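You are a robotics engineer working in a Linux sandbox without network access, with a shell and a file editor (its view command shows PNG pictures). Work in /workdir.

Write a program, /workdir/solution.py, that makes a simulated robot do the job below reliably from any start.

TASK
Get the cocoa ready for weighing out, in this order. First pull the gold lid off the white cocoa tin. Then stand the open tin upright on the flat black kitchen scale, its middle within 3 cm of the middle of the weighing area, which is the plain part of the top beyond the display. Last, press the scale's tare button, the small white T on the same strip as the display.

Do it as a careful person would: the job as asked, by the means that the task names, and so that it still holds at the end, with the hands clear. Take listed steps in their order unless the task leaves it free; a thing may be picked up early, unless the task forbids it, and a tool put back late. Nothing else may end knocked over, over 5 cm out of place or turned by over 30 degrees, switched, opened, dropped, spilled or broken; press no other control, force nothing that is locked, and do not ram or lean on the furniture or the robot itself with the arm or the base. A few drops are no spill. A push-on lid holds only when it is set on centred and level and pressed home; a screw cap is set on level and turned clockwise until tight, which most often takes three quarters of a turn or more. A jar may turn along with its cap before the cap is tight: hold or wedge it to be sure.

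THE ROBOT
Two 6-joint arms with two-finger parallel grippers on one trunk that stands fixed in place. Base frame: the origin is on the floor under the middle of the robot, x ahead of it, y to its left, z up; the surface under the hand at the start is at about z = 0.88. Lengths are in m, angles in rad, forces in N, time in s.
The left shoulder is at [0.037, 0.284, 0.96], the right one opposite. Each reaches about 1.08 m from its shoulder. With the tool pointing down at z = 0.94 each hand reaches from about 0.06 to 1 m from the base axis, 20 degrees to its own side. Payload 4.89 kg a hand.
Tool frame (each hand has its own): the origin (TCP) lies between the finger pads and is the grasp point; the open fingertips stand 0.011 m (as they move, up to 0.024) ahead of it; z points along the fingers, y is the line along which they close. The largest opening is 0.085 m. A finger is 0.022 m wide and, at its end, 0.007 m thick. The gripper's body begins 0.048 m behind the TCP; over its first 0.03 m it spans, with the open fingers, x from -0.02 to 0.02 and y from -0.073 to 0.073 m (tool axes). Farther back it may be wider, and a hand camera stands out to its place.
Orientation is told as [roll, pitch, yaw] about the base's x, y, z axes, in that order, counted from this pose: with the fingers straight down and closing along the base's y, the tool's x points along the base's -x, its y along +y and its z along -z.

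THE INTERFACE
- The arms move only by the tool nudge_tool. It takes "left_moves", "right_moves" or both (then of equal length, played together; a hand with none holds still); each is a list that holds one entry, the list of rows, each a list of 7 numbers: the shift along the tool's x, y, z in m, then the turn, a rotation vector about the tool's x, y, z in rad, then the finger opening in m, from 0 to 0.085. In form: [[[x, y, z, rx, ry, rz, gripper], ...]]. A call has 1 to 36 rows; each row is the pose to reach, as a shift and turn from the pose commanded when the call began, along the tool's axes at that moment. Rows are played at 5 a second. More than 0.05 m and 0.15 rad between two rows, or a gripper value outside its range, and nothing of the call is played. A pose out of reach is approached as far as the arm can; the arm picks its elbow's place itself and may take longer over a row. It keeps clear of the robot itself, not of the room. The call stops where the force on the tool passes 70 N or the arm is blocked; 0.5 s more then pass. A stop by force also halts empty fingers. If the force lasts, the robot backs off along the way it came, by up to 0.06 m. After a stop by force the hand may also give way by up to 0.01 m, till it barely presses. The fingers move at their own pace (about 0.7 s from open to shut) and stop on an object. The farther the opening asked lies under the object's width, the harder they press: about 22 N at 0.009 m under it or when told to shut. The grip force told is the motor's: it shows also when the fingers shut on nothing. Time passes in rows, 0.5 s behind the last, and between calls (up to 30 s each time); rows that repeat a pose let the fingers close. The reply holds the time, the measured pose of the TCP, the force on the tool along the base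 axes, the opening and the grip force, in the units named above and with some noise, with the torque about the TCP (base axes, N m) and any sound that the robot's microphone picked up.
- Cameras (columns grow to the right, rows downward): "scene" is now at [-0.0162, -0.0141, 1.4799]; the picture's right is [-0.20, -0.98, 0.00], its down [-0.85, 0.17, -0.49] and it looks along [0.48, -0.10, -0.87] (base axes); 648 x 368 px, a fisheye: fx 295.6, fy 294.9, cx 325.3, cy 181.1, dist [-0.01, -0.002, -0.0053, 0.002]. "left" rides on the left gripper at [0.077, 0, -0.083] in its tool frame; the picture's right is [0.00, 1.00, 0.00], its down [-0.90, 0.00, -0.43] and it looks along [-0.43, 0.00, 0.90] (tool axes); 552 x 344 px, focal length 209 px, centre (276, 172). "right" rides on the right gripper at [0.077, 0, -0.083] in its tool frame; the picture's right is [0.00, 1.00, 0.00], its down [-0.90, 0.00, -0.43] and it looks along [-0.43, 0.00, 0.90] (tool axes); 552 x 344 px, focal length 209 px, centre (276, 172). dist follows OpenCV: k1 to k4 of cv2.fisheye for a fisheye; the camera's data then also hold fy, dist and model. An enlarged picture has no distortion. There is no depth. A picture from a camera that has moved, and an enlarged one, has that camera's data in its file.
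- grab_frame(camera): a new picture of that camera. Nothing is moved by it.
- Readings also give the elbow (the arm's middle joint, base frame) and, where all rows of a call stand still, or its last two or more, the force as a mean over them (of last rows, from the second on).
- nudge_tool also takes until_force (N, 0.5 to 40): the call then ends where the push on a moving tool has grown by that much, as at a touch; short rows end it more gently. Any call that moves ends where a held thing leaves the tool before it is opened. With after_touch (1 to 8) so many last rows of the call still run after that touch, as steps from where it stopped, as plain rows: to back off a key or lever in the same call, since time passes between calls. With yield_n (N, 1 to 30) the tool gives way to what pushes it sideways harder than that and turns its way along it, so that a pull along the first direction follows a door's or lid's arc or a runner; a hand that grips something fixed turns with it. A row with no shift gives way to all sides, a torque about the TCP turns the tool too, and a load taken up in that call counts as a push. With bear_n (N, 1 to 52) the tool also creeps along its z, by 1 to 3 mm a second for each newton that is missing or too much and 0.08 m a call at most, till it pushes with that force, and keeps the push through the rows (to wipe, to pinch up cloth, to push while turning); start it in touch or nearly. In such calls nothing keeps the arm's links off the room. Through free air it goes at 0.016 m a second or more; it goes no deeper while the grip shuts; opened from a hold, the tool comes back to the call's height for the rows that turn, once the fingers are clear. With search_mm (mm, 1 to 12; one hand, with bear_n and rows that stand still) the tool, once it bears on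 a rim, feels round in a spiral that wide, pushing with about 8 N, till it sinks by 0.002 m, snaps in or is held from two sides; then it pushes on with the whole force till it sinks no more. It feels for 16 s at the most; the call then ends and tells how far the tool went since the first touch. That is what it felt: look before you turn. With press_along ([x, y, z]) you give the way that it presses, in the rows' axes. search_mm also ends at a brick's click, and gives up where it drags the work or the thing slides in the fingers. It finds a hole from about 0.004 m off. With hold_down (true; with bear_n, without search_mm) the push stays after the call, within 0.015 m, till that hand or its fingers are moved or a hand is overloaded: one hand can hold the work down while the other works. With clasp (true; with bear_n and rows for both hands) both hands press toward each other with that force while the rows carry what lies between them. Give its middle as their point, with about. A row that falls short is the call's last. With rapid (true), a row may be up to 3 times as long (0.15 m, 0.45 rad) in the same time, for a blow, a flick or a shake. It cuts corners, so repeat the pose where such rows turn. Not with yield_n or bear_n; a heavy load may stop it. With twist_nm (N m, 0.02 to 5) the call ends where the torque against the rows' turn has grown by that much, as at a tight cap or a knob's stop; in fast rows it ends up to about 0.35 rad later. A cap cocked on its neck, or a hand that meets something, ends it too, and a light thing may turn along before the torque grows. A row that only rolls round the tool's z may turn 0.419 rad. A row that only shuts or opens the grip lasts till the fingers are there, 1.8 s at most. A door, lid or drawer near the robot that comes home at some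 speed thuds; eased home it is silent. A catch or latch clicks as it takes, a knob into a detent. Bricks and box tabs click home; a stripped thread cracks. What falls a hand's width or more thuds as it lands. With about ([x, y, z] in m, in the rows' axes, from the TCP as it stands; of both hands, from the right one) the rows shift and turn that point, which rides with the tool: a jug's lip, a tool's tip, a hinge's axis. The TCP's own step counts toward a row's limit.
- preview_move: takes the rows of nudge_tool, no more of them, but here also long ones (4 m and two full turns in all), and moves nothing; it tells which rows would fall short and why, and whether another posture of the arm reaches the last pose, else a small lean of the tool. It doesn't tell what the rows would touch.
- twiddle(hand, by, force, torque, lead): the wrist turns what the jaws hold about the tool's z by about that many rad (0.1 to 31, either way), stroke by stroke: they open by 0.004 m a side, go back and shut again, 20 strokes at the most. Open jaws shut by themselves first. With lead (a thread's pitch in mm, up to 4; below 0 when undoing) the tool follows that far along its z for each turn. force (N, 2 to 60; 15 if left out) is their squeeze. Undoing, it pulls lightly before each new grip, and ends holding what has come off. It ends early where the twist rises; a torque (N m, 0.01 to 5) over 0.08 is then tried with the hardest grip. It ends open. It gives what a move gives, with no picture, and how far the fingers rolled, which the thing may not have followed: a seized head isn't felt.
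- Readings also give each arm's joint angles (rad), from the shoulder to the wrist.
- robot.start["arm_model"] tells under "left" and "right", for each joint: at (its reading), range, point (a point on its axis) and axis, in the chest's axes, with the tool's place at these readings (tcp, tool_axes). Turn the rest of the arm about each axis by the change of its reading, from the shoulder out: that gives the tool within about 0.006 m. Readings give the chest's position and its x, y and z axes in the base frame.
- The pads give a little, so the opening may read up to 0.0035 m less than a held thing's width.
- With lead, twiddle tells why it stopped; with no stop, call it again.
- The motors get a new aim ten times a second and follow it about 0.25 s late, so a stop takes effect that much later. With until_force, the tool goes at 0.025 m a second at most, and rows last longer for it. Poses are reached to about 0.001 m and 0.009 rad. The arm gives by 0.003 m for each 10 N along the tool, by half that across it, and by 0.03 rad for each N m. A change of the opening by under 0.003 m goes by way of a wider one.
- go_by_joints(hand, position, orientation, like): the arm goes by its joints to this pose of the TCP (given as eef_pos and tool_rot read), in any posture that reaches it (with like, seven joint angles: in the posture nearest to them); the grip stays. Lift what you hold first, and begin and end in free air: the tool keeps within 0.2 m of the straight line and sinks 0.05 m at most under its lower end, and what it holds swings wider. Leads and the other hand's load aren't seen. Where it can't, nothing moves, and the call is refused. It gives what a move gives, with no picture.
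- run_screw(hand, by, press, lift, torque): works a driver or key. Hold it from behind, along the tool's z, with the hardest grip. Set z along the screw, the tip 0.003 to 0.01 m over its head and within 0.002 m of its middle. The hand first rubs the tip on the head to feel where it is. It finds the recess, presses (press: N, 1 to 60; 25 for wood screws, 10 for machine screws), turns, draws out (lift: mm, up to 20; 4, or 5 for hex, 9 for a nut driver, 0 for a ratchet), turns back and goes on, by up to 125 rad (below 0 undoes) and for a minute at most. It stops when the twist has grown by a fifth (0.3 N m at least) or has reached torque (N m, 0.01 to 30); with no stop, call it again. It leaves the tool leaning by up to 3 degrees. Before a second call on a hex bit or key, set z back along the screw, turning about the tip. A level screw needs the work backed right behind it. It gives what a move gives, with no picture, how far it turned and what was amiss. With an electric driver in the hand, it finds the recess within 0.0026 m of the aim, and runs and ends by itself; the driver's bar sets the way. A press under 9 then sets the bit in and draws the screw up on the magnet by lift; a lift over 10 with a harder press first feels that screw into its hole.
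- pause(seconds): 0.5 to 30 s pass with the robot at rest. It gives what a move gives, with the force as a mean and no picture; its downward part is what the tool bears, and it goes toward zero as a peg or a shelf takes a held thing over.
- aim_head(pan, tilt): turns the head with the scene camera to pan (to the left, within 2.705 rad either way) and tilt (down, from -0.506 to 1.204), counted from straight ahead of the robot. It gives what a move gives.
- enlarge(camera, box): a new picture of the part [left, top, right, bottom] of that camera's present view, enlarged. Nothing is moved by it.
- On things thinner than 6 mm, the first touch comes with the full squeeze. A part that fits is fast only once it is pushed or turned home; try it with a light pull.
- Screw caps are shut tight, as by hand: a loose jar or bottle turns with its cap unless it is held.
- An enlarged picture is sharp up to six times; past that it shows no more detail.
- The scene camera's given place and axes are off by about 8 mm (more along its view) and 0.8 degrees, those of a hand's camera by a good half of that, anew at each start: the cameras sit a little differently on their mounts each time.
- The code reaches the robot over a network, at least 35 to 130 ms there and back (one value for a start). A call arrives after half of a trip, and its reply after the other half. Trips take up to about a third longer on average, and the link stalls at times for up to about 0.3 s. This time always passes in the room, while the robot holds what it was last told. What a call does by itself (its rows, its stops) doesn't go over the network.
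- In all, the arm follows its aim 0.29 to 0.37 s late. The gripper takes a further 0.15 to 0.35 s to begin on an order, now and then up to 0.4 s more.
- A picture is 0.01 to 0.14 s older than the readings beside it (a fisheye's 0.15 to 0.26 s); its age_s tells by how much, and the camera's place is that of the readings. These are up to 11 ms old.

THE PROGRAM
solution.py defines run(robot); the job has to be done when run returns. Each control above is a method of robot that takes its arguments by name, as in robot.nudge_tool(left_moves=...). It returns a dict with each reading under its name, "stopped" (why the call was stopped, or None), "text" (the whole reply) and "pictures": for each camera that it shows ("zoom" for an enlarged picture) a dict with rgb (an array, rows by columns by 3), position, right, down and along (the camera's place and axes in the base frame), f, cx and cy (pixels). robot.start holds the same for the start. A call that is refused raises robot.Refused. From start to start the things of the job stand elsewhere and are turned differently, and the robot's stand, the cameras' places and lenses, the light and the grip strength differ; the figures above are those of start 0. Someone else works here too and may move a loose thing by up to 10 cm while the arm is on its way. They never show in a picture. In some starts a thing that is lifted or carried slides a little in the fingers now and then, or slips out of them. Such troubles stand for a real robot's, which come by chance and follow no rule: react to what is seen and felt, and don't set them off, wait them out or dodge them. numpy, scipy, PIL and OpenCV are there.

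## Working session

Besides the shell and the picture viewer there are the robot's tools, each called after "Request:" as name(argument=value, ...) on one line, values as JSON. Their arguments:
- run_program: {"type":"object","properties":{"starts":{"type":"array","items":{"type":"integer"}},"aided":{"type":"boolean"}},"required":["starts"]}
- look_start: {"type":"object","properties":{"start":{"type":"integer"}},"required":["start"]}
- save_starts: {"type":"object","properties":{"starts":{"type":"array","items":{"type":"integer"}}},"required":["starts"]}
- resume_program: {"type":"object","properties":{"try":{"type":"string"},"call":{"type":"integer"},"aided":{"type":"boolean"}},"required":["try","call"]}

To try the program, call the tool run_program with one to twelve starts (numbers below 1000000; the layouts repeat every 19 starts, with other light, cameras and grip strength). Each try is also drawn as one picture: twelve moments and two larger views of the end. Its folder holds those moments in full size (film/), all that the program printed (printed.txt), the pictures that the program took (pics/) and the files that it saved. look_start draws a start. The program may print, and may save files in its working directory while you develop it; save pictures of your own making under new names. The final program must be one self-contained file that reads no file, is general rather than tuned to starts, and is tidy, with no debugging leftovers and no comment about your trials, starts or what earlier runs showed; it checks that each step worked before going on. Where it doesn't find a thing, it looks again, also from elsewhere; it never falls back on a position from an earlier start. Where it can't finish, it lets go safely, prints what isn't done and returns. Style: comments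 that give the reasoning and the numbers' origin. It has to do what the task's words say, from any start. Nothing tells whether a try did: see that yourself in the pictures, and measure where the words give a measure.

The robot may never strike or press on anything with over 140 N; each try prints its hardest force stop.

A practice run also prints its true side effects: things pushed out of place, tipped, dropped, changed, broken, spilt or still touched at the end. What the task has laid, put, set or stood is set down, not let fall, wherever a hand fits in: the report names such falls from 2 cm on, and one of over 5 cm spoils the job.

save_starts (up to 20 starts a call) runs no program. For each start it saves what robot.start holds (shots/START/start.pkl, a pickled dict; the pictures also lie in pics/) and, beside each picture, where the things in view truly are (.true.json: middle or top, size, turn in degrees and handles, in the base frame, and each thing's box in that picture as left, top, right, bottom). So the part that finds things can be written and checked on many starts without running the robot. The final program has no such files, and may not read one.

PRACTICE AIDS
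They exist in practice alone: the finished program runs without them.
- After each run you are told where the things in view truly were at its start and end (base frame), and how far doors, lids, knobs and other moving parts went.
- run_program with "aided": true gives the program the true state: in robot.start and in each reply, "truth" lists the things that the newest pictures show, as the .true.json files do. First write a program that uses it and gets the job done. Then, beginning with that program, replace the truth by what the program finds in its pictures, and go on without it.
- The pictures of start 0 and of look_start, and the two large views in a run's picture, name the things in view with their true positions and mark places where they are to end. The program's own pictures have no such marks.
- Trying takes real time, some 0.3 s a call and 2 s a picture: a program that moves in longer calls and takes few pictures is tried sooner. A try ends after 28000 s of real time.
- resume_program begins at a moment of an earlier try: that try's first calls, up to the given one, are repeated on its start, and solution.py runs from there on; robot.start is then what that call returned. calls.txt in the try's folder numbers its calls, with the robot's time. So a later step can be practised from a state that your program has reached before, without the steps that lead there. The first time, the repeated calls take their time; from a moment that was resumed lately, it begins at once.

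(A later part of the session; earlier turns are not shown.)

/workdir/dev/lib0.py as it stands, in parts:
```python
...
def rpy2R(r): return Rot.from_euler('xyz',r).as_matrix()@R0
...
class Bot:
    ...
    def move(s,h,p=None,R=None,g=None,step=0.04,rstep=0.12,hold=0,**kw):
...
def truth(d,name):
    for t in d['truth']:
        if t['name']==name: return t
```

Request:
run_program(starts=[0], aided=true)

```text
start 0: the program ran to its end; ended at 38 s after 32 calls; force stops 0; side effects: cocoa tin is still touched; cocoa tin/cap is still touched; picture: runs/003_start0/film.png
truly, at the start (base frame, m): cocoa tin middle [0.488, -0.166, 0.943], turned -83.0 degrees; kitchen scale pan top [0.768, 0.135, 0.898], turned -90.0 degrees; kitchen scale tare button middle [0.664, 0.08, 0.899], slid to -0.0 (shut 0.0, open 0.002); lid middle [0.488, -0.166, 1.0], turned -83.0 degrees; microwave power dial middle [0.741, 0.326, 1.074], turned to 180.0 degrees (shut 0.0, open 180.0); mug middle [0.73, -0.3, 0.927], turned 180.0 degrees; microwave timer dial middle [0.741, 0.326, 0.977], turned to 0.0 degrees (shut 0.0, open 300.0); used plate middle [0.72, -0.125, 0.89], turned -90.0 degrees; kitchen scale middle [0.75, 0.135, 0.889], turned -90.0 degrees; worn sponge middle [0.832, -0.315, 0.892]; dish brush middle [0.778, -0.405, 0.9], turned 0.0 degrees; tea towel middle [0.563, 0.47, 0.883], its own corners [[0.449, 0.303, 0.881], [0.454, 0.305, 0.883], [0.453, 0.311, 0.884], [0.453, 0.316, 0.886]], 27% lying open; teapot lid middle [0.925, -0.194, 1.009], turned -90.0 degrees; top drawer middle [0.612, -0.149, 0.761], slid to 0.0 (shut 0.0, open 0.475); teapot middle [0.925, -0.19, 0.939], turned -90.0 degrees; used cup middle [0.845, -0.005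, 0.92], turned 70.0 degrees
truly, at the end (base frame, m): cocoa tin middle [0.487, -0.167, 0.943], turned -84.0 degrees; kitchen scale pan top [0.768, 0.135, 0.898], turned -90.0 degrees; kitchen scale tare button middle [0.664, 0.08, 0.899], slid to -0.0 (shut 0.0, open 0.002); lid middle [0.488, -0.166, 1.059], turned -84.0 degrees; top drawer middle [0.612, -0.149, 0.761], slid to 0.0 (shut 0.0, open 0.475); used plate middle [0.72, -0.125, 0.89], turned -90.0 degrees; mug middle [0.73, -0.3, 0.927], turned 180.0 degrees; second drawer middle [0.612, -0.149, 0.622], slid to 0.0 (shut 0.0, open 0.475); used cup middle [0.845, -0.005, 0.92], turned 70.0 degrees; dish brush middle [0.778, -0.405, 0.9], turned 0.0 degrees; kitchen scale middle [0.75, 0.135, 0.889], turned -90.0 degrees; teapot middle [0.925, -0.19, 0.939], turned -90.0 degrees; teapot lid middle [0.925, -0.194, 1.009], turned -90.0 degrees
truly, parts that move: kitchen scale tare button slides from 0 (shut) to 2 (open) mm: -0 at the start, -0 to -0 on the way, -0 at the end; microwave power dial turns from 0 (shut) to 180 (open) degrees: 180 at the start, 180 to 180 on the way, 180 at the end; microwave timer dial turns from 0 (shut) to 300 (open) degrees: 0 at the start, 0 to 0 on the way, 0 at the end; top drawer slides from 0 (shut) to 475 (open) mm: 0 at the start, 0 to 0 on the way, 0 at the end; microwave door turns from 0 (shut) to 100 (open) degrees: 0 at the start, 0 to 0 on the way, 0 at the end; second drawer slides from 0 (shut) to 475 (open) mm: 0 at the start, 0 to 0 on the way, 0 at the end
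F [1.3, 1.1, 0.1] [0.4883, -0.1664, 0.9403] []
right t 26.6 pos [0.4879, -0.1662, 1.0145] rot [0.014, 0.0, 2.548] F [-1.8, -1.8, -1.9] T [-0.27, 0.21, -0.02] gap 0.0852 gf 19.1 q [0.267, 0.026, 0.0, 1.874, 1.892, 1.58, -2.281] stop None
    left F [1.7, 2.4, 0.1] [0.4882, -0.1661, 0.9402] []
right t 28.6 pos [0.4882, -0.1662, 1.0187] rot [0.002, 0.0, 2.55] F [-3.2, -1.8, 0.1] T [0.03, 0.06, 0.0] gap 0.0815 gf 21.2 q [0.264, 0.019, 0.0, 1.874, 1.892, 1.573, -2.286] stop None
    left F [1.4, 1.3, 2.3] [0.4882, -0.1662, 0.9401] []
right t 29.9 pos [0.4877, -0.1663, 1.0194] rot [0.003, 0.002, 2.55] F [-1.6, -1.0, -7.5] T [-0.02, 0.01, 0.02] gap 0.0815 gf 21.5 q [0.264, 0.017, 0.0, 1.874, 1.89, 1.574, -2.285] stop None
    left F [1.2, 0.7, 3.8] [0.488, -0.1666, 0.9407] []
right t 31.2 pos [0.4886, -0.1665, 1.0252] rot [0.002, 0.003, 2.55] F [-3.3, -0.7, -0.9] T [0.0, 0.07, 0.02] gap 0.0815 gf 21.4 q [0.264, 0.014, 0.0, 1.862, 1.876, 1.574, -2.286] stop None
    left F [2.3, 0.4, 1.9] [0.4878, -0.1665, 0.9401] ['heard: pop']
right t 32.5 pos [0.4888, -0.1662, 1.0279] rot [0.0, 0.003, 2.55] F [-3.0, -1.8, -0.7] T [-0.01, 0.01, 0.0] gap 0.0815 gf 21.2 q [0.264, 0.012, 0.0, 1.857, 1.871, 1.574, -2.286] stop None
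    left F [2.6, 1.4, 2.6] [0.4879, -0.1664, 0.9401] []
right t 33.9 pos [0.4886, -0.1664, 1.0314] rot [0.002, 0.003, 2.55] F [-2.8, -0.1, -1.5] T [-0.02, 0.02, -0.04] gap 0.0815 gf 21.1 q [0.264, 0.009, 0.0, 1.85, 1.861, 1.574, -2.286] stop None
    left F [1.7, 0.5, 1.4] [0.4878, -0.1665, 0.9401] []
right t 35.2 pos [0.4887, -0.1663, 1.0337] rot [0.002, 0.002, 2.55] F [0.2, -0.2, 0.2] T [0.03, -0.01, -0.01] gap 0.0815 gf 21.4 q [0.264, 0.009, 0.0, 1.845, 1.854, 1.574, -2.286] stop None
    left F [2.0, 1.7, 1.9] [0.4875, -0.1667, 0.94] []
right t 36.5 pos [0.4887, -0.1661, 1.0366] rot [0.002, 0.002, 2.55] F [0.7, -0.2, -0.6] T [-0.03, -0.01, -0.02] gap 0.0815 gf 21.5 q [0.264, 0.007, 0.0, 1.84, 1.845, 1.574, -2.285] stop None
    left F [0.8, 0.9, 1.7] [0.4875, -0.1667, 0.94] []
right t 38.0 pos [0.4885, -0.166, 1.0774] rot [0.002, 0.002, 2.55] F [-0.4, 0.0, -0.4] T [0.02, 0.02, 0.02] gap 0.0815 gf 21.4 q [0.264, -0.016, 0.0, 1.754, 1.738, 1.574, -2.285] stop None
   truth {'name': 'cocoa tin', 'centre': [0.487, -0.167, 0.943], 'size': [0.078, 0.078, 0.126], 'yaw': -84.0, 'tilt': 0, 'foot_top_z': [0.88, 1.006]}
   truth {'name': 'lid', 'centre': [0.488, -0.166, 1.059], 'size': [0.086, 0.086, 0.018], 'yaw': -84.0, 'tilt': 0, 'foot_top_z': [1.05, 1.068]}
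```

```bash
cd /workdir; cut -c1-220 runs/003_start0/printed.txt | head -48; ls runs/003_start0/pics; cat > dev/mont.py <<'EOF'
import sys,glob
from PIL import Image, ImageDraw
# usage: mont.py out cols width files...
out,cols,w=sys.argv[1],int(sys.argv[2]),int(sys.argv[3]); fs=sys.argv[4:]
ims=[]
for f in fs:
    im=Image.open(f).convert('RGB'); im=im.resize((w,int(im.height*w/im.width)),Image.LANCZOS)
    ImageDraw.Draw(im).text((3,3),'/'.join(f.replace('/pics','').split('/')[-2:]),fill=(255,0,0)); ims.append(im)
rows=[ims[i:i+cols] for i in range(0,len(ims),cols)]
H=sum(max(i.height for i in r) for r in rows)
W=Image.new('RGB',(w*cols,H)); y=0
for r in rows:
    for j,im in enumerate(r): W.paste(im,(j*w,y))
    y+=max(i.height for i in r)
W.save(out)
EOF
python3 dev/mont.py /tmp/m.png 3 480 $(ls runs/003_start0/pics/*.png | grep -v 000_)
```

```text
   truth {'name': 'cocoa tin', 'centre': [0.488, -0.166, 0.943], 'size': [0.078, 0.078, 0.126], 'yaw': -83.0, 'tilt': 0, 'foot_top_z': [0.88, 1.006]}
right t 6.5 pos [0.4882, -0.166, 1.1497] rot [0.002, 0.003, 2.55] F [0.2, 0.2, -0.7] T [0.02, 0.01, -0.01] gap 0.0852 gf 0.1 q [0.265, -0.028, 0.0, 1.581, 1.553, 1.574, -2.285] stop None
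left t 11.3 pos [0.4051, -0.1101, 1.0903] rot [-0.007, 1.428, 2.545] F [1.1, -0.6, 0.9] T [-0.02, -0.01, 0.0] gap 0.0852 gf 0.1 q [0.895, 0.134, 0.0, 1.848, 0.262, -1.873, 0.044] stop None
time: 11.3
left_eef_pos: [0.4051, -0.1101, 1.0903]
left_tool_rot: [-0.007, 1.428, 2.545]
left_ft_force: [1.1, -0.6, 0.9]
left_torque: [-0.02, -0.01, 0.0]
left_finger_gap: 0.0852
left_gripper_force: 0.1
left_joint angles: [0.895, 0.134, 0.0, 1.848, 0.262, -1.873, 0.044]
left_elbow: [0.0918, 0.3719, 1.3814]
right_eef_pos: [0.4881, -0.1661, 1.1498]
right_tool_rot: [0.002, 0.002, 2.548]
right_ft_force: [0.3, 0.5, 0.4]
right_torque: [0.0, 0.03, -0.02]
right_finger_gap: 0.0852
right_gripper_force: 0.0
right_joint angles: [0.265, -0.028, 0.0, 1.581, 1.552, 1.574, -2.285]
right_elbow: [0.0446, -0.4182, 1.3857]
chest position: [0.0, -0.0, 0.96]
chest axes: [[1.0, 0.0, 0.0], [0.0, 1.0, 0.0], [0.0, 0.0, 1.0]]
head pan, tilt: [-0.002, 0.799]
   truth {'name': 'cocoa tin', 'centre': [0.488, -0.166, 0.943], 'size': [0.078, 0.078, 0.126], 'yaw': -83.0, 'tilt': 0, 'foot_top_z': [0.88, 1.006]}
left t 13.0 pos [0.4053, -0.111, 0.9399] rot [-0.007, 1.429, 2.545] F [-0.3, -0.1, -1.0] T [-0.01, -0.01, 0.0] gap 0.0852 gf 0.0 q [0.897, 0.356, 0.0, 2.03, 0.667, -1.876, 0.044] stop None
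left t 15.0 pos [0.4881, -0.1669, 0.9401] rot [-0.01, 1.43, 2.545] F [0.3, 0.3, 1.3] T [0.01, -0.01, -0.02] gap 0.0852 gf 0.0 q [0.838, 0.513, 0.0, 1.772, 0.569, -1.819, 0.035] stop None
left t 17.4 pos [0.4881, -0.1666, 0.9402] rot [0.005, 1.431, 2.561] F [0.0, -0.6, -0.1] T [0.0, -0.01, -0.01] gap 0.0767 gf 21.9 q [0.838, 0.513, 0.0, 1.773, 0.572, -1.819, 0.037] stop None
   truth {'name': 'cocoa tin', 'centre': [0.488, -0.167, 0.943], 'size': [0.078, 0.078, 0.126], 'yaw': -84.0, 'tilt': 0, 'foot_top_z': [0.88, 1.006]}
   truth {'name': 'lid', 'centre': [0.488, -0.167, 1.0], 'size': [0.086, 0.086, 0.018], 'yaw': -84.0, 'tilt': 0, 'foot_top_z': [0.991, 1.009]}
right t 18.9 pos [0.4885, -0.1661, 1.0492] rot [0.003, 0.002, 2.548] F [-0.1, 0.2, 0.3] T [-0.03, 0.02, 0.01] gap 0.0852 gf 0.1 q [0.265, 0.0, 0.0, 1.812, 1.81, 1.574, -2.285] stop None
right t 20.7 pos [0.4878, -0.1664, 1.0137] rot [0.017, 0.003, 2.548] F [-3.1, -1.8, 17.3] T [-0.5, 0.41, -0.06] gap 0.0861 gf 1.1 q [0.269, 0.028, 0.0, 1.876, 1.894, 1.585, -2.278] stop None
right t 22.4 pos [0.4879, -0.1661, 1.014] rot [0.021, 0.005, 2.548] F [-1.3, -2.0, 19.8] T [-0.51, 0.38, 0.14] gap 0.0852 gf 20.1 q [0.271, 0.03, 0.0, 1.873, 1.89, 1.588, -2.278] stop None
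   truth {'name': 'cocoa tin', 'centre': [0.488, -0.166, 0.943], 'size': [0.078, 0.078, 0.126], 'yaw': -84.0, 'tilt': 0, 'foot_top_z': [0.88, 1.006]}
   truth {'name': 'lid', 'centre': [0.488, -0.166, 1.0], 'size': [0.086, 0.086, 0.018], 'yaw': -84.0, 'tilt': 0, 'foot_top_z': [0.991, 1.009]}
right t 24.0 pos [0.4881, -0.166, 1.0141] rot [0.019, 0.002, 2.547] F [-2.3, -2.4, 11.1] T [-0.54, 0.4, -0.03] gap 0.0852 gf 20.0 q [0.271, 0.031, 0.0, 1.871, 1.888, 1.585, -2.278] stop None
    left F [1.4, 2.3, -1.3] [0.4883, -0.1664, 0.9402] []
right t 25.3 pos [0.488, -0.1663, 1.0142] rot [0.017, 0.002, 2.548] F [-2.8, -1.6, 5.9] T [-0.52, 0.44, -0.04] gap 0.0852 gf 19.4 q [0.269, 0.03, 0.0, 1.873, 1.888, 1.583, -2.279] stop None
    left F [1.3, 1.1, 0.1] [0.4883, -0.1664, 0.9403] []
right t 26.6 pos [0.4879, -0.1662, 1.0145] rot [0.014, 0.0, 2.548] F [-1.8, -1.8, -1.9] T [-0.27, 0.21, -0.02] gap 0.0852 gf 19.1 q [0.267, 0.026, 0.0, 1.874, 1.892, 1.58, -2.281] stop None
    left F [1.7, 2.4, 0.1] [0.4882, -0.1661, 0.9402] []
right t 28.6 pos [0.4882, -0.1662, 1.0187] rot [0.002, 0.0, 2.55] F [-3.2, -1.8, 0.1] T [0.03, 0.06, 0.0] gap 0.0815 gf 21.2 q [0.264, 0.019, 0.0, 1.874, 1.892, 1.573, -2.286] stop None
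    left F [1.4, 1.3, 2.3] [0.4882, -0.1662, 0.9401] []
right t 29.9 pos [0.4877, -0.1663, 1.0194] rot [0.003, 0.002, 2.55] F [-1.6, -1.0, -7.5] T [-0.02, 0.01, 0.02] gap 0.0815 gf 21.5 q [0.264, 0.017, 0.0, 1.874, 1.89, 1.574, -2.285] stop None
    left F [1.2, 0.7, 3.8] [0.488, -0.1666, 0.9407] []
right t 31.2 pos [0.4886, -0.1665, 1.0252] rot [0.002, 0.003, 2.55] F [-3.3, -0.7, -0.9] T [0.0, 0.07, 0.02] gap 0.0815 gf 21.4 q [0.264, 0.014, 0.0, 1.862, 1.876, 1.574, -2.286] stop None
    left F [2.3, 0.4, 1.9] [0.4878, -0.1665, 0.9401] ['heard: pop']
right t 32.5 pos [0.4888, -0.1662, 1.0279] rot [0.0, 0.003, 2.55] F [-3.0, -1.8, -0.7] T [-0.01, 0.01, 0.0] gap 0.0815 gf 21.2 q [0.264, 0.012, 0.0, 1.857, 1.871, 1.574, -2.286] stop None
    left F [2.6, 1.4, 2.6] [0.4879, -0.1664, 0.9401] []
000_left.json
000_left.png
000_right.json
000_right.png
000_scene.json
000_scene.png
002_scene.json
002_scene.png
006_scene.json
006_scene.png
008_left.json
008_left.png
010_left.json
010_left.png
013_scene.json
013_scene.png
015_right.json
015_right.png
018_right.json
018_right.png
019_left.json
019_left.png
021_scene.json
021_scene.png
035_right.json
035_right.png
036_left.json
036_left.png
037_scene.json
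037_scene.png
```

View /tmp/m.png

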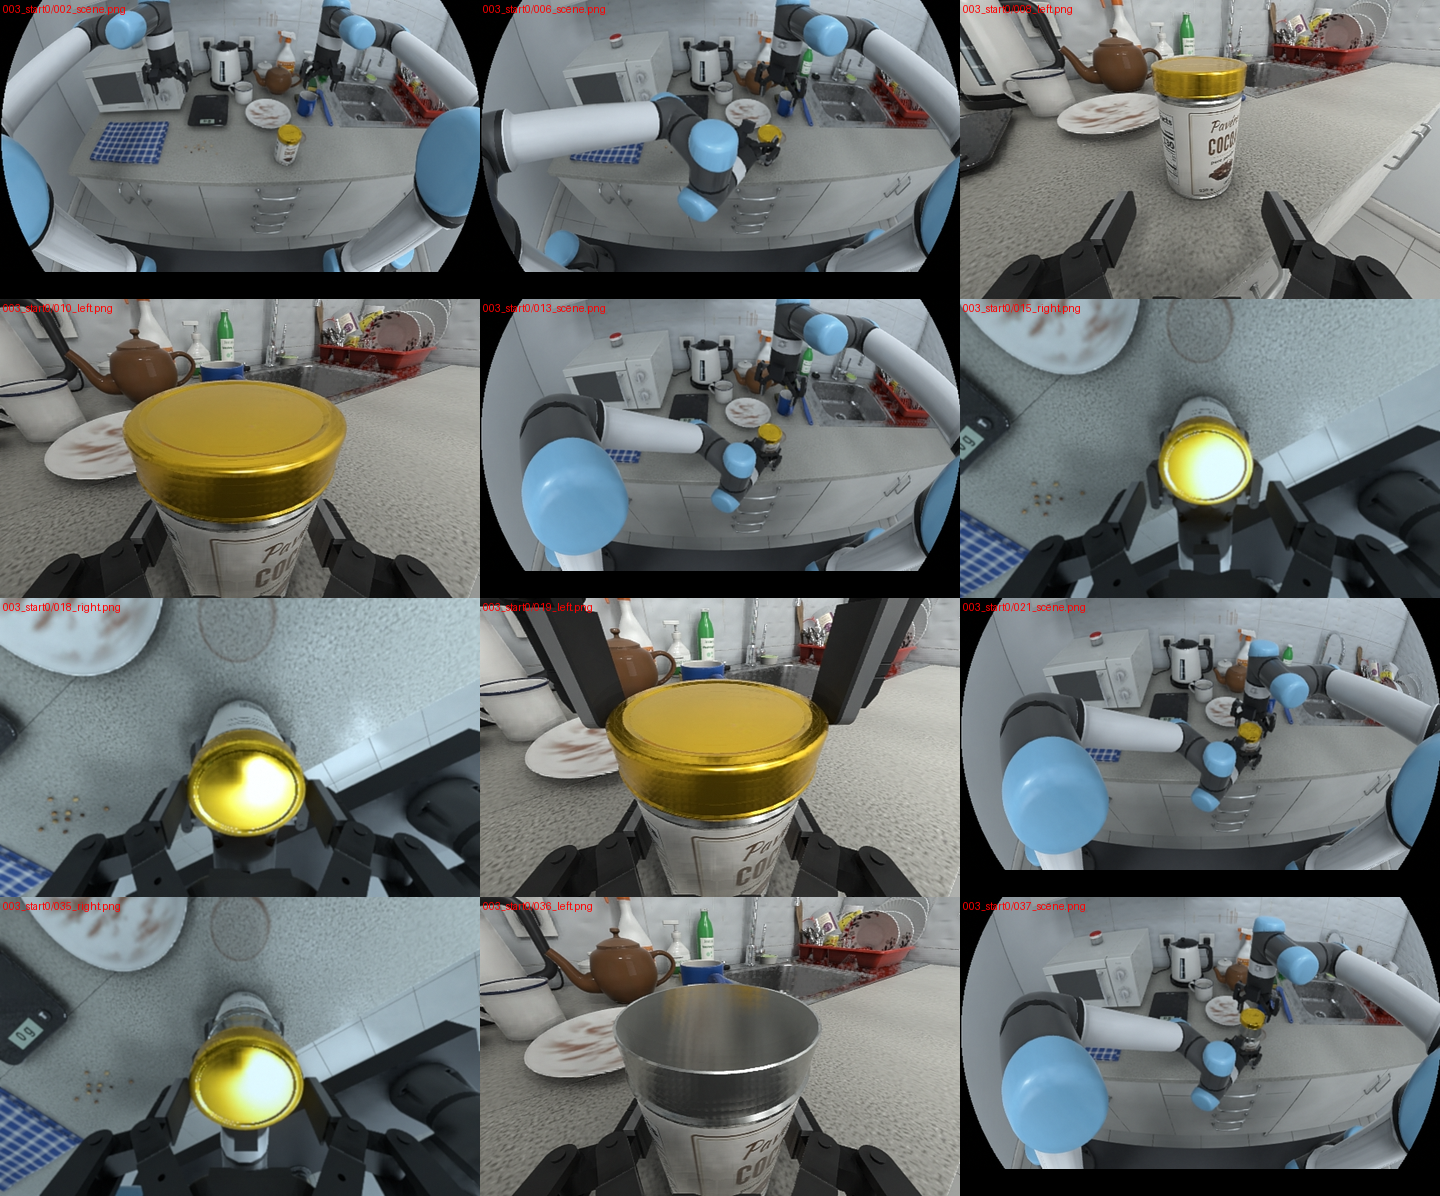

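```bash
cd /workdir; cat runs/003_start0/calls.txt | head -16; cat dev/lib0.py > solution.py; cat >> solution.py <<'EOF'
def run(robot):
    b=Bot(robot); b.show=lambda h:None
    b.g['left']=0.0
    tin=np.array([0.488,-0.1666,0])
    RR=b.R['right'].copy(); RR=rpy2R([0,0,2.548]); x=RR[:,0]; y=RR[:,1]
    def rep(tag):
        l=b.last; p=np.array(l['right_eef_pos'])-tin
        print(tag,'s %.4f lat %.4f z %.4f'%(p@x,p@y,p[2]),'F',np.round(RR.T@l['right_ft_force'],1),'gap',l['right_finger_gap'],'gf',l['right_gripper_force'],l['stopped'])
    b.move('right',tin+0.04*x+[0,0,1.05],RR)
    for z in (1.005,1.013,1.018):
      for s in (0.04,0.03,0.025,0.02,0.015,0.01,0.0):
        b.move('right',tin+s*x+[0,0,z],step=0.02,until_force=6); rep(f'go s={s} z={z}')
        st=b.last['stopped']
        b.move('right',g=0.0,hold=1); rep('    closed')
        b.move('right',g=0.085,hold=1)
        if st: break
      b.move('right',tin+0.04*x+[0,0,z])
EOF
```

```text
1 1.3 s aim_head
2 1.4 s grab_frame
3 6.5 s nudge_tool
4 11.3 s go_by_joints
5 11.4 s grab_frame
6 13.0 s nudge_tool
7 13.1 s grab_frame
8 15.0 s nudge_tool
9 15.1 s grab_frame
10 17.4 s nudge_tool
11 17.5 s grab_frame
12 18.9 s nudge_tool
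13 18.9 s grab_frame
14 20.7 s nudge_tool
15 22.4 s nudge_tool
16 22.5 s grab_frame
```

Request:
resume_program(try="003_start0", call=12, aided=true)

```text
start 0: the program ran to its end; ended at 136 s after 67 calls; force stops 0; side effects: cocoa tin is still touched; picture: runs/004_start0/film.png
truly, at the start (base frame, m): cocoa tin middle [0.488, -0.166, 0.943], turned -83.0 degrees; kitchen scale pan top [0.768, 0.135, 0.898], turned -90.0 degrees; kitchen scale tare button middle [0.664, 0.08, 0.899], slid to -0.0 (shut 0.0, open 0.002); lid middle [0.488, -0.166, 1.0], turned -83.0 degrees; microwave power dial middle [0.741, 0.326, 1.074], turned to 180.0 degrees (shut 0.0, open 180.0); mug middle [0.73, -0.3, 0.927], turned 180.0 degrees; microwave timer dial middle [0.741, 0.326, 0.977], turned to 0.0 degrees (shut 0.0, open 300.0); used plate middle [0.72, -0.125, 0.89], turned -90.0 degrees; kitchen scale middle [0.75, 0.135, 0.889], turned -90.0 degrees; worn sponge middle [0.832, -0.315, 0.892]; dish brush middle [0.778, -0.405, 0.9], turned 0.0 degrees; tea towel middle [0.563, 0.47, 0.883], its own corners [[0.449, 0.303, 0.881], [0.454, 0.305, 0.883], [0.453, 0.311, 0.884], [0.453, 0.316, 0.886]], 27% lying open; teapot lid middle [0.925, -0.194, 1.009], turned -90.0 degrees; top drawer middle [0.612, -0.149, 0.761], slid to 0.0 (shut 0.0, open 0.475); teapot middle [0.925, -0.19, 0.939], turned -90.0 degrees; used cup middle [0.845, -0.005, 0.92], turned 70.0 degrees
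truly, at the end (base frame, m): cocoa tin middle [0.483, -0.163, 0.948], turned -90.0 degrees; kitchen scale pan top [0.768, 0.135, 0.898], turned -90.0 degrees; kitchen scale tare button middle [0.664, 0.08, 0.899], slid to -0.0 (shut 0.0, open 0.002); lid middle [0.475, -0.158, 1.005], turned 135.0 degrees; top drawer middle [0.612, -0.149, 0.761], slid to 0.0 (shut 0.0, open 0.475); used plate middle [0.72, -0.125, 0.89], turned -90.0 degrees; mug middle [0.73, -0.3, 0.927], turned 180.0 degrees; second drawer middle [0.612, -0.149, 0.622], slid to 0.0 (shut 0.0, open 0.475); worn sponge middle [0.832, -0.315, 0.892]; dish brush middle [0.778, -0.405, 0.9], turned 0.0 degrees; used cup middle [0.845, -0.005, 0.92], turned 70.0 degrees; kitchen scale middle [0.75, 0.135, 0.889], turned -90.0 degrees; teapot lid middle [0.925, -0.194, 1.009], turned -90.0 degrees; teapot middle [0.925, -0.19, 0.939], turned -90.0 degrees; kettle switch middle [0.903, 0.012, 0.918], turned to 0.0 degrees (shut 0.0, open 14.0)
truly, parts that move: kitchen scale tare button slides from 0 (shut) to 2 (open) mm: -0 at the start, -0 to -0 on the way, -0 at the end; microwave power dial turns from 0 (shut) to 180 (open) degrees: 180 at the start, 180 to 180 on the way, 180 at the end; microwave timer dial turns from 0 (shut) to 300 (open) degrees: 0 at the start, 0 to 0 on the way, 0 at the end; top drawer slides from 0 (shut) to 475 (open) mm: 0 at the start, 0 to 0 on the way, 0 at the end; microwave door turns from 0 (shut) to 100 (open) degrees: 0 at the start, 0 to 0 on the way, 0 at the end; second drawer slides from 0 (shut) to 475 (open) mm: 0 at the start, 0 to 0 on the way, 0 at the end; kettle switch turns from 0 (shut) to 14 (open) degrees: 0 at the start, 0 to 0 on the way,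 0 at the end
.0854 gf 0.1 None
    closed s -0.0006 lat 0.0000 z 1.0057 F [-0.5  0.9 -1.4] gap 0.0854 gf 21.7 None
go s=0.04 z=1.013 s 0.0401 lat -0.0001 z 1.0131 F [-1.2  0.3 -0.4] gap 0.0854 gf 0.1 None
    closed s 0.0402 lat -0.0001 z 1.0131 F [ 0.6 -0.  -0.6] gap 0.0 gf 12.5 None
go s=0.03 z=1.013 s 0.0308 lat -0.0001 z 1.0140 F [-1.   0.7  0.8] gap 0.0845 gf 0.0 None
    closed s 0.0341 lat 0.0000 z 1.0146 F [12.8 -2.  -1.1] gap 0.0 gf 12.6 None
go s=0.025 z=1.013 s 0.0248 lat -0.0003 z 1.0137 F [-0.1  0.4  0.4] gap 0.0851 gf 0.1 None
    closed s 0.0305 lat 0.0015 z 1.0150 F [16.7  4.7 -0.1] gap 0.0 gf 11.6 None
go s=0.02 z=1.013 s 0.0208 lat 0.0001 z 1.0139 F [-0.8  0.2 -1. ] gap 0.0846 gf 0.1 None
    closed s 0.0252 lat 0.0006 z 1.0160 F [14.8  0.7 -5.1] gap 0.0481 gf 19.5 None
go s=0.015 z=1.013 s 0.0153 lat -0.0001 z 1.0138 F [-0.7  0.6  0.5] gap 0.085 gf 0.1 None
    closed s 0.0163 lat 0.0001 z 1.0143 F [ 2.9  1.3 -2.4] gap 0.0728 gf 21.4 None
go s=0.01 z=1.013 s 0.0096 lat 0.0001 z 1.0136 F [-0.4 -0.6  1. ] gap 0.0852 gf 0.1 None
    closed s 0.0101 lat 0.0001 z 1.0145 F [ 3.1 -0.2 -3. ] gap 0.0778 gf 21.6 None
go s=0.0 z=1.013 s -0.0003 lat 0.0003 z 1.0131 F [-0.4  0.3  0.6] gap 0.085 gf 0.0 None
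    closed s 0.0000 lat 0.0000 z 1.0136 F [ 0.3  0.6 -1. ] gap 0.084 gf 21.7 None
go s=0.04 z=1.018 s 0.0395 lat 0.0005 z 1.0179 F [-0.1  0.3  0.1] gap 0.085 gf 0.0 None
    closed s 0.0395 lat 0.0005 z 1.0177 F [0.4 0.1 0.1] gap 0.0 gf 16.3 None
go s=0.03 z=1.018 s 0.0304 lat -0.0001 z 1.0186 F [ 0.6 -0.2 -0.2] gap 0.0853 gf 0.0 None
    closed s 0.0341 lat 0.0011 z 1.0195 F [11.5  4.4 -0.9] gap 0.0001 gf 12.3 None
go s=0.025 z=1.018 s 0.0251 lat -0.0003 z 1.0184 F [-1.  -0.2 -0.5] gap 0.085 gf 0.2 None
    closed s 0.0299 lat -0.0005 z 1.0196 F [14.9 -5.  -0.7] gap 0.0 gf 12.1 None
go s=0.02 z=1.018 s 0.0204 lat -0.0002 z 1.0187 F [ 0.1  0.3 -0.6] gap 0.0851 gf 0.1 None
    closed s 0.0258 lat -0.0003 z 1.0209 F [16.2 -0.2 -3.7] gap 0.04 gf 17.4 None
go s=0.015 z=1.018 s 0.0149 lat -0.0001 z 1.0180 F [ 0.3  0.1 -0.1] gap 0.0851 gf 0.1 None
    closed s 0.0156 lat 0.0004 z 1.0190 F [ 2.2 -0.5 -3. ] gap 0.0734 gf 21.5 None
go s=0.01 z=1.018 s 0.0101 lat 0.0001 z 1.0185 F [ 0.1 -0.1  0. ] gap 0.0854 gf 0.0 None
    closed s 0.0106 lat -0.0002 z 1.0197 F [ 3.8  0.8 -2.3] gap 0.0764 gf 21.3 None
go s=0.0 z=1.018 s 0.0007 lat -0.0001 z 1.0182 F [-0.6 -0.6  0. ] gap 0.085 gf 0.0 None
    closed s 0.0002 lat 0.0007 z 1.0183 F [-0.7  0.4 -1. ] gap 0.0839 gf 22.2 None
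```

```bash
cd /workdir; head -16 runs/004_start0/printed.txt; ls runs/004_start0/film
```

```text
go s=0.04 z=1.005 s 0.0401 lat -0.0006 z 1.0053 F [-0.3  0.2  1. ] gap 0.0852 gf 0.0 None
    closed s 0.0423 lat -0.0001 z 1.0067 F [ 6.4  2.9 -1.5] gap 0.0002 gf 12.3 None
go s=0.03 z=1.005 s 0.0304 lat -0.0002 z 1.0046 F [0.3 0.3 0.1] gap 0.0848 gf 0.0 None
    closed s 0.0348 lat 0.0014 z 1.0069 F [15.7  5.6 -1.6] gap 0.0 gf 12.0 None
go s=0.025 z=1.005 s 0.0251 lat -0.0002 z 1.0053 F [0.3 0.2 0. ] gap 0.0852 gf 0.0 None
    closed s 0.0317 lat 0.0012 z 1.0065 F [18.8  6.5 -2.8] gap 0.0 gf 11.7 None
go s=0.02 z=1.005 s 0.0205 lat -0.0001 z 1.0055 F [-0.1 -0.5  0.1] gap 0.0851 gf 0.1 None
    closed s 0.0233 lat -0.0000 z 1.0075 F [10.5  1.8 -3. ] gap 0.0608 gf 21.4 None
go s=0.015 z=1.005 s 0.0149 lat -0.0006 z 1.0052 F [-0.2  1.   0.2] gap 0.0851 gf 0.0 None
    closed s 0.0183 lat -0.0002 z 1.0075 F [11.8  0.3 -3.7] gap 0.0676 gf 19.8 None
go s=0.01 z=1.005 s 0.0106 lat 0.0001 z 1.0051 F [-0.7  0.  -0.6] gap 0.0847 gf 0.2 None
    closed s 0.0097 lat 0.0002 z 1.0056 F [-0.1 -0.7 -1.1] gap 0.0807 gf 21.9 None
go s=0.0 z=1.005 s -0.0005 lat -0.0000 z 1.0053 F [ 0.2  0.7 -0.5] gap 0.0854 gf 0.1 None
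    closed s -0.0006 lat 0.0000 z 1.0057 F [-0.5  0.9 -1.4] gap 0.0854 gf 21.7 None
go s=0.04 z=1.013 s 0.0401 lat -0.0001 z 1.0131 F [-1.2  0.3 -0.4] gap 0.0854 gf 0.1 None
    closed s 0.0402 lat -0.0001 z 1.0131 F [ 0.6 -0.  -0.6] gap 0.0 gf 12.5 None
00_0s.png
01_13s.png
02_24s.png
03_37s.png
04_48s.png
05_59s.png
06_76s.png
07_88s.png
08_99s.png
09_111s.png
10_125s.png
11_136s.png
```

View /workdir/runs/004_start0/film.png

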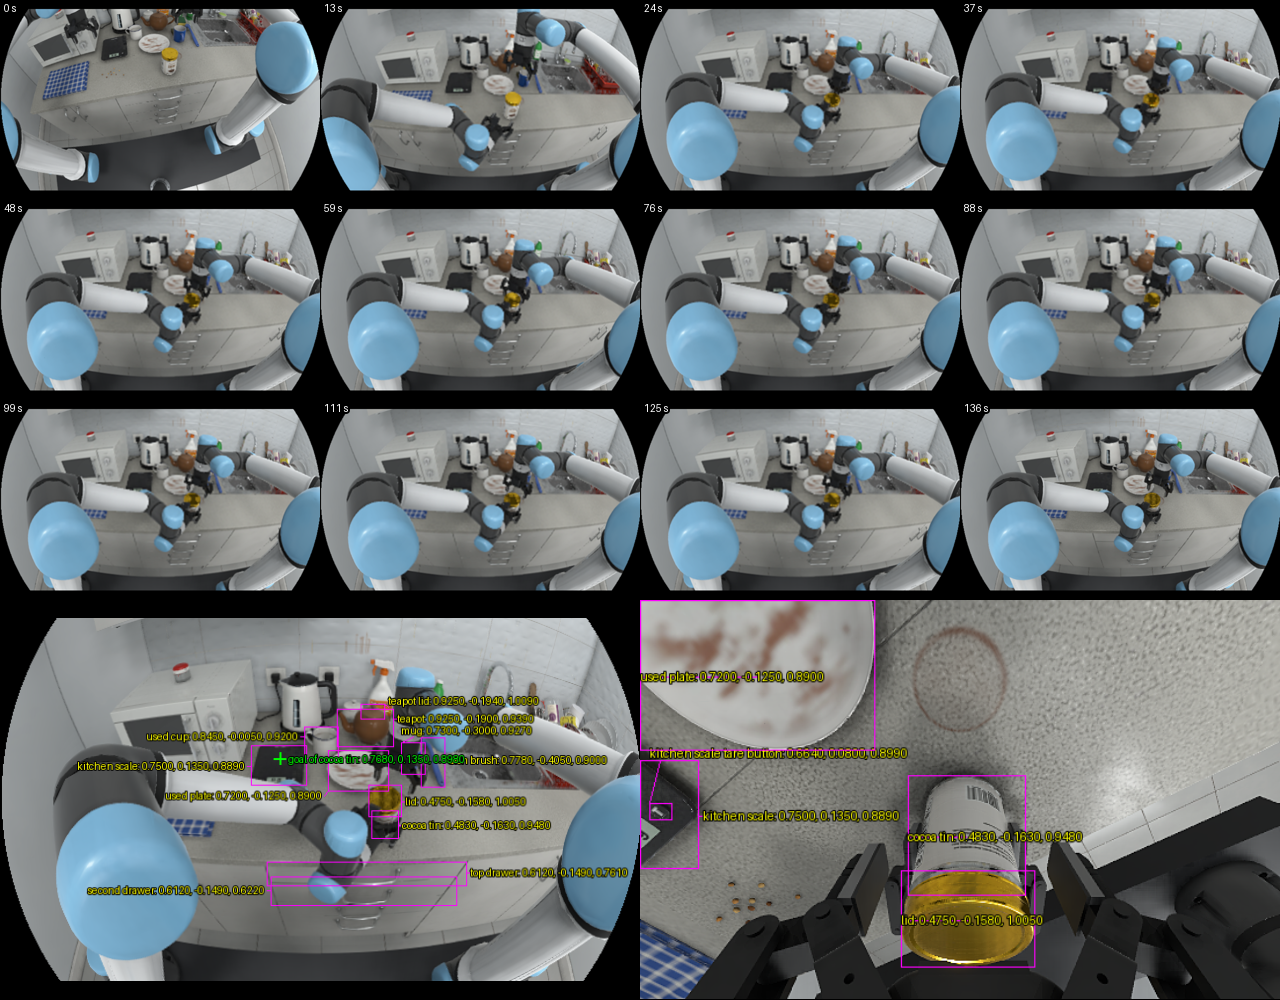

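```bash
cd /workdir; cat dev/lib0.py > solution.py; cat >> solution.py <<'EOF'
def run(robot):
    b=Bot(robot); b.show=lambda h:None
    b.g['left']=0.0
    tin=np.array([0.488,-0.1666,0])
    RR=rpy2R([0,0,2.548]); x=RR[:,0]; y=RR[:,1]
    def rep(tag):
        l=b.last; p=np.array(l['right_eef_pos'])-tin
        t=truth(l,'lid')
        print(tag,'s %.4f lat %.4f z %.4f'%(p@x,p@y,p[2]),'F',np.round(RR.T@l['right_ft_force'],1),'gap',l['right_finger_gap'],'gf',l['right_gripper_force'],l['stopped'],t and (t['centre'],t['yaw'],t['tilt']))
    def look(): b.last=dict(b.last,truth=robot.grab_frame(camera='right')['truth'])
    b.move('right',tin+0.04*x+[0,0,1.05],RR)
    b.move('right',tin+0.04*x+[0,0,1.006],step=0.02); rep('down')
    for s in np.arange(0.03,0.003,-0.002):
        r=b.move('right',tin+s*x+[0,0,1.006],step=0.02,hold=3); rep(f'go {s:.3f}')
        if abs(np.array(r['right_ft_force'])@x)>4: break
    look(); rep('in')
    for s in np.arange(s,0.028,0.002):
        r=b.move('right',tin+s*x+[0,0,1.006],step=0.02,hold=1)
        r=b.move('right',g=0.0,hold=3); look(); rep(f'closed {s:.3f}')
        b.move('right',g=0.085,hold=1)
        if r['right_finger_gap']<0.075: break
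EOF
```

```text
(no output)
```

Request:
resume_program(try="003_start0", call=12, aided=true)

```text
start 0: the program ran to its end; ended at 103 s after 69 calls; force stops 0; side effects: cocoa tin is still touched; picture: runs/005_start0/film.png
truly, at the start (base frame, m): cocoa tin middle [0.488, -0.166, 0.943], turned -83.0 degrees; kitchen scale pan top [0.768, 0.135, 0.898], turned -90.0 degrees; kitchen scale tare button middle [0.664, 0.08, 0.899], slid to -0.0 (shut 0.0, open 0.002); lid middle [0.488, -0.166, 1.0], turned -83.0 degrees; microwave power dial middle [0.741, 0.326, 1.074], turned to 180.0 degrees (shut 0.0, open 180.0); mug middle [0.73, -0.3, 0.927], turned 180.0 degrees; microwave timer dial middle [0.741, 0.326, 0.977], turned to 0.0 degrees (shut 0.0, open 300.0); used plate middle [0.72, -0.125, 0.89], turned -90.0 degrees; kitchen scale middle [0.75, 0.135, 0.889], turned -90.0 degrees; worn sponge middle [0.832, -0.315, 0.892]; dish brush middle [0.778, -0.405, 0.9], turned 0.0 degrees; tea towel middle [0.563, 0.47, 0.883], its own corners [[0.449, 0.303, 0.881], [0.454, 0.305, 0.883], [0.453, 0.311, 0.884], [0.453, 0.316, 0.886]], 27% lying open; teapot lid middle [0.925, -0.194, 1.009], turned -90.0 degrees; top drawer middle [0.612, -0.149, 0.761], slid to 0.0 (shut 0.0, open 0.475); teapot middle [0.925, -0.19, 0.939], turned -90.0 degrees; used cup middle [0.845, -0.005, 0.92], turned 70.0 degrees
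truly, at the end (base frame, m): cocoa tin middle [0.488, -0.166, 0.943], turned -84.0 degrees; kitchen scale pan top [0.768, 0.135, 0.898], turned -90.0 degrees; kitchen scale tare button middle [0.664, 0.08, 0.899], slid to -0.0 (shut 0.0, open 0.002); lid middle [0.488, -0.166, 1.0], turned -84.0 degrees; top drawer middle [0.612, -0.149, 0.761], slid to 0.0 (shut 0.0, open 0.475); used plate middle [0.72, -0.125, 0.89], turned -90.0 degrees; mug middle [0.73, -0.3, 0.927], turned 180.0 degrees; second drawer middle [0.612, -0.149, 0.622], slid to 0.0 (shut 0.0, open 0.475); used cup middle [0.845, -0.005, 0.92], turned 70.0 degrees; dish brush middle [0.778, -0.405, 0.9], turned 0.0 degrees; kitchen scale middle [0.75, 0.135, 0.889], turned -90.0 degrees; teapot lid middle [0.925, -0.194, 1.009], turned -90.0 degrees; teapot middle [0.925, -0.19, 0.939], turned -90.0 degrees
truly, parts that move: kitchen scale tare button slides from 0 (shut) to 2 (open) mm: -0 at the start, -0 to -0 on the way, -0 at the end; microwave power dial turns from 0 (shut) to 180 (open) degrees: 180 at the start, 180 to 180 on the way, 180 at the end; microwave timer dial turns from 0 (shut) to 300 (open) degrees: 0 at the start, 0 to 0 on the way, 0 at the end; top drawer slides from 0 (shut) to 475 (open) mm: 0 at the start, 0 to 0 on the way, 0 at the end; second drawer slides from 0 (shut) to 475 (open) mm: 0 at the start, 0 to 0 on the way, 0 at the end
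 -0.7] gap 0.0852 gf 0.2 None ([0.488, -0.167, 1.0], -84.0, 0)
go 0.016 s 0.0159 lat -0.0005 z 1.0061 F [ 0.1 -0.3  0.3] gap 0.0852 gf 0.1 None ([0.488, -0.167, 1.0], -84.0, 0)
go 0.014 s 0.0142 lat 0.0001 z 1.0060 F [0.3 0.4 0.2] gap 0.0852 gf 0.1 None ([0.488, -0.167, 1.0], -84.0, 0)
go 0.012 s 0.0120 lat 0.0000 z 1.0061 F [-0.5  0.1 -0.3] gap 0.0852 gf 0.0 None ([0.488, -0.167, 1.0], -84.0, 0)
go 0.010 s 0.0100 lat 0.0004 z 1.0062 F [ 0.6  0.3 -0.5] gap 0.0852 gf 0.8 None ([0.488, -0.167, 1.0], -84.0, 0)
go 0.008 s 0.0087 lat 0.0002 z 1.0061 F [-0.1 -0.2  0.2] gap 0.0852 gf 0.1 None ([0.488, -0.167, 1.0], -84.0, 0)
go 0.006 s 0.0064 lat 0.0003 z 1.0060 F [-0.4  0.6  1. ] gap 0.0852 gf 0.0 None ([0.488, -0.167, 1.0], -84.0, 0)
go 0.004 s 0.0042 lat 0.0001 z 1.0061 F [ 1.7 -1.5  0.1] gap 0.0852 gf 0.6 None ([0.488, -0.167, 1.0], -84.0, 0)
in s 0.0042 lat 0.0001 z 1.0061 F [ 1.7 -1.5  0.1] gap 0.0852 gf 0.6 None ([0.488, -0.167, 1.0], -84.0, 0)
closed 0.004 s 0.0041 lat 0.0000 z 1.0065 F [ 0.3  0.1 -0.6] gap 0.0852 gf 21.5 None ([0.488, -0.167, 1.0], -84.0, 0)
closed 0.006 s 0.0062 lat 0.0000 z 1.0068 F [-0.7  0.9 -2. ] gap 0.0852 gf 21.6 None ([0.488, -0.167, 1.0], -84.0, 0)
closed 0.008 s 0.0082 lat -0.0004 z 1.0071 F [ 0.   0.4 -2.8] gap 0.0852 gf 22.2 None ([0.488, -0.167, 1.0], -84.0, 0)
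closed 0.010 s 0.0102 lat -0.0001 z 1.0067 F [ 1.1 -0.  -0.4] gap 0.0848 gf 22.0 None ([0.488, -0.167, 1.0], -84.0, 0)
closed 0.012 s 0.0117 lat -0.0003 z 1.0073 F [ 0.5 -2.1 -1.3] gap 0.0846 gf 21.9 None ([0.488, -0.167, 1.0], -84.0, 0)
closed 0.014 s 0.0142 lat -0.0003 z 1.0066 F [ 0.7 -0.1 -1.5] gap 0.0845 gf 22.0 None ([0.488, -0.167, 1.0], -84.0, 0)
closed 0.016 s 0.0156 lat -0.0001 z 1.0073 F [-1.4 -2.1 -2.5] gap 0.0841 gf 21.1 None ([0.488, -0.167, 1.0], -84.0, 0)
closed 0.018 s 0.0184 lat 0.0000 z 1.0067 F [ 0.6 -0.7  0.1] gap 0.0826 gf 21.5 None ([0.488, -0.167, 1.0], -84.0, 0)
closed 0.020 s 0.0198 lat 0.0000 z 1.0074 F [-1.6  1.9 -2.6] gap 0.0821 gf 21.8 None ([0.488, -0.167, 1.0], -84.0, 0)
closed 0.022 s 0.0222 lat 0.0003 z 1.0067 F [-1.2  0.4  0.3] gap 0.0814 gf 22.1 None ([0.488, -0.166, 1.0], -84.0, 0)
closed 0.024 s 0.0236 lat 0.0003 z 1.0070 F [-2.2  2.2 -3.3] gap 0.0808 gf 21.8 None ([0.488, -0.167, 1.0], -84.0, 0)
closed 0.026 s 0.0267 lat -0.0000 z 1.0067 F [ 1.5 -1.4 -0.2] gap 0.0782 gf 21.3 None ([0.488, -0.167, 1.0], -84.0, 0)
closed 0.028 s 0.0286 lat -0.0002 z 1.0075 F [-0.5 -1.  -2.6] gap 0.0766 gf 20.9 None ([0.488, -0.167, 1.0], -85.0, 0)
```

```bash
cd /workdir; cat runs/005_start0/printed.txt
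```

```text
down s 0.0404 lat -0.0009 z 1.0064 F [-0.3  0.2  1. ] gap 0.0852 gf 0.0 None ([0.488, -0.167, 1.0], -84.0, 0)
go 0.030 s 0.0304 lat -0.0006 z 1.0062 F [ 0.3 -0.2 -0.4] gap 0.0852 gf 0.0 None ([0.488, -0.167, 1.0], -84.0, 0)
go 0.028 s 0.0281 lat -0.0002 z 1.0063 F [0.1 0.  0.1] gap 0.0852 gf 0.1 None ([0.488, -0.167, 1.0], -84.0, 0)
go 0.026 s 0.0263 lat -0.0000 z 1.0062 F [ 0.2 -0.2 -0.1] gap 0.0852 gf 0.2 None ([0.488, -0.167, 1.0], -84.0, 0)
go 0.024 s 0.0248 lat -0.0001 z 1.0060 F [ 0.5 -0.5  0.4] gap 0.0852 gf 0.0 None ([0.488, -0.167, 1.0], -84.0, 0)
go 0.022 s 0.0226 lat -0.0002 z 1.0062 F [-0.3 -0.6  0.2] gap 0.0852 gf 0.0 None ([0.488, -0.167, 1.0], -84.0, 0)
go 0.020 s 0.0200 lat 0.0003 z 1.0063 F [ 0.4  0.2 -0.9] gap 0.0852 gf 0.0 None ([0.488, -0.167, 1.0], -84.0, 0)
go 0.018 s 0.0187 lat -0.0000 z 1.0063 F [-0.4 -0.4 -0.7] gap 0.0852 gf 0.2 None ([0.488, -0.167, 1.0], -84.0, 0)
go 0.016 s 0.0159 lat -0.0005 z 1.0061 F [ 0.1 -0.3  0.3] gap 0.0852 gf 0.1 None ([0.488, -0.167, 1.0], -84.0, 0)
go 0.014 s 0.0142 lat 0.0001 z 1.0060 F [0.3 0.4 0.2] gap 0.0852 gf 0.1 None ([0.488, -0.167, 1.0], -84.0, 0)
go 0.012 s 0.0120 lat 0.0000 z 1.0061 F [-0.5  0.1 -0.3] gap 0.0852 gf 0.0 None ([0.488, -0.167, 1.0], -84.0, 0)
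go 0.010 s 0.0100 lat 0.0004 z 1.0062 F [ 0.6  0.3 -0.5] gap 0.0852 gf 0.8 None ([0.488, -0.167, 1.0], -84.0, 0)
go 0.008 s 0.0087 lat 0.0002 z 1.0061 F [-0.1 -0.2  0.2] gap 0.0852 gf 0.1 None ([0.488, -0.167, 1.0], -84.0, 0)
go 0.006 s 0.0064 lat 0.0003 z 1.0060 F [-0.4  0.6  1. ] gap 0.0852 gf 0.0 None ([0.488, -0.167, 1.0], -84.0, 0)
go 0.004 s 0.0042 lat 0.0001 z 1.0061 F [ 1.7 -1.5  0.1] gap 0.0852 gf 0.6 None ([0.488, -0.167, 1.0], -84.0, 0)
in s 0.0042 lat 0.0001 z 1.0061 F [ 1.7 -1.5  0.1] gap 0.0852 gf 0.6 None ([0.488, -0.167, 1.0], -84.0, 0)
closed 0.004 s 0.0041 lat 0.0000 z 1.0065 F [ 0.3  0.1 -0.6] gap 0.0852 gf 21.5 None ([0.488, -0.167, 1.0], -84.0, 0)
closed 0.006 s 0.0062 lat 0.0000 z 1.0068 F [-0.7  0.9 -2. ] gap 0.0852 gf 21.6 None ([0.488, -0.167, 1.0], -84.0, 0)
closed 0.008 s 0.0082 lat -0.0004 z 1.0071 F [ 0.   0.4 -2.8] gap 0.0852 gf 22.2 None ([0.488, -0.167, 1.0], -84.0, 0)
closed 0.010 s 0.0102 lat -0.0001 z 1.0067 F [ 1.1 -0.  -0.4] gap 0.0848 gf 22.0 None ([0.488, -0.167, 1.0], -84.0, 0)
closed 0.012 s 0.0117 lat -0.0003 z 1.0073 F [ 0.5 -2.1 -1.3] gap 0.0846 gf 21.9 None ([0.488, -0.167, 1.0], -84.0, 0)
closed 0.014 s 0.0142 lat -0.0003 z 1.0066 F [ 0.7 -0.1 -1.5] gap 0.0845 gf 22.0 None ([0.488, -0.167, 1.0], -84.0, 0)
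closed 0.016 s 0.0156 lat -0.0001 z 1.0073 F [-1.4 -2.1 -2.5] gap 0.0841 gf 21.1 None ([0.488, -0.167, 1.0], -84.0, 0)
closed 0.018 s 0.0184 lat 0.0000 z 1.0067 F [ 0.6 -0.7  0.1] gap 0.0826 gf 21.5 None ([0.488, -0.167, 1.0], -84.0, 0)
closed 0.020 s 0.0198 lat 0.0000 z 1.0074 F [-1.6  1.9 -2.6] gap 0.0821 gf 21.8 None ([0.488, -0.167, 1.0], -84.0, 0)
closed 0.022 s 0.0222 lat 0.0003 z 1.0067 F [-1.2  0.4  0.3] gap 0.0814 gf 22.1 None ([0.488, -0.166, 1.0], -84.0, 0)
closed 0.024 s 0.0236 lat 0.0003 z 1.0070 F [-2.2  2.2 -3.3] gap 0.0808 gf 21.8 None ([0.488, -0.167, 1.0], -84.0, 0)
closed 0.026 s 0.0267 lat -0.0000 z 1.0067 F [ 1.5 -1.4 -0.2] gap 0.0782 gf 21.3 None ([0.488, -0.167, 1.0], -84.0, 0)
closed 0.028 s 0.0286 lat -0.0002 z 1.0075 F [-0.5 -1.  -2.6] gap 0.0766 gf 20.9 None ([0.488, -0.167, 1.0], -85.0, 0)
```

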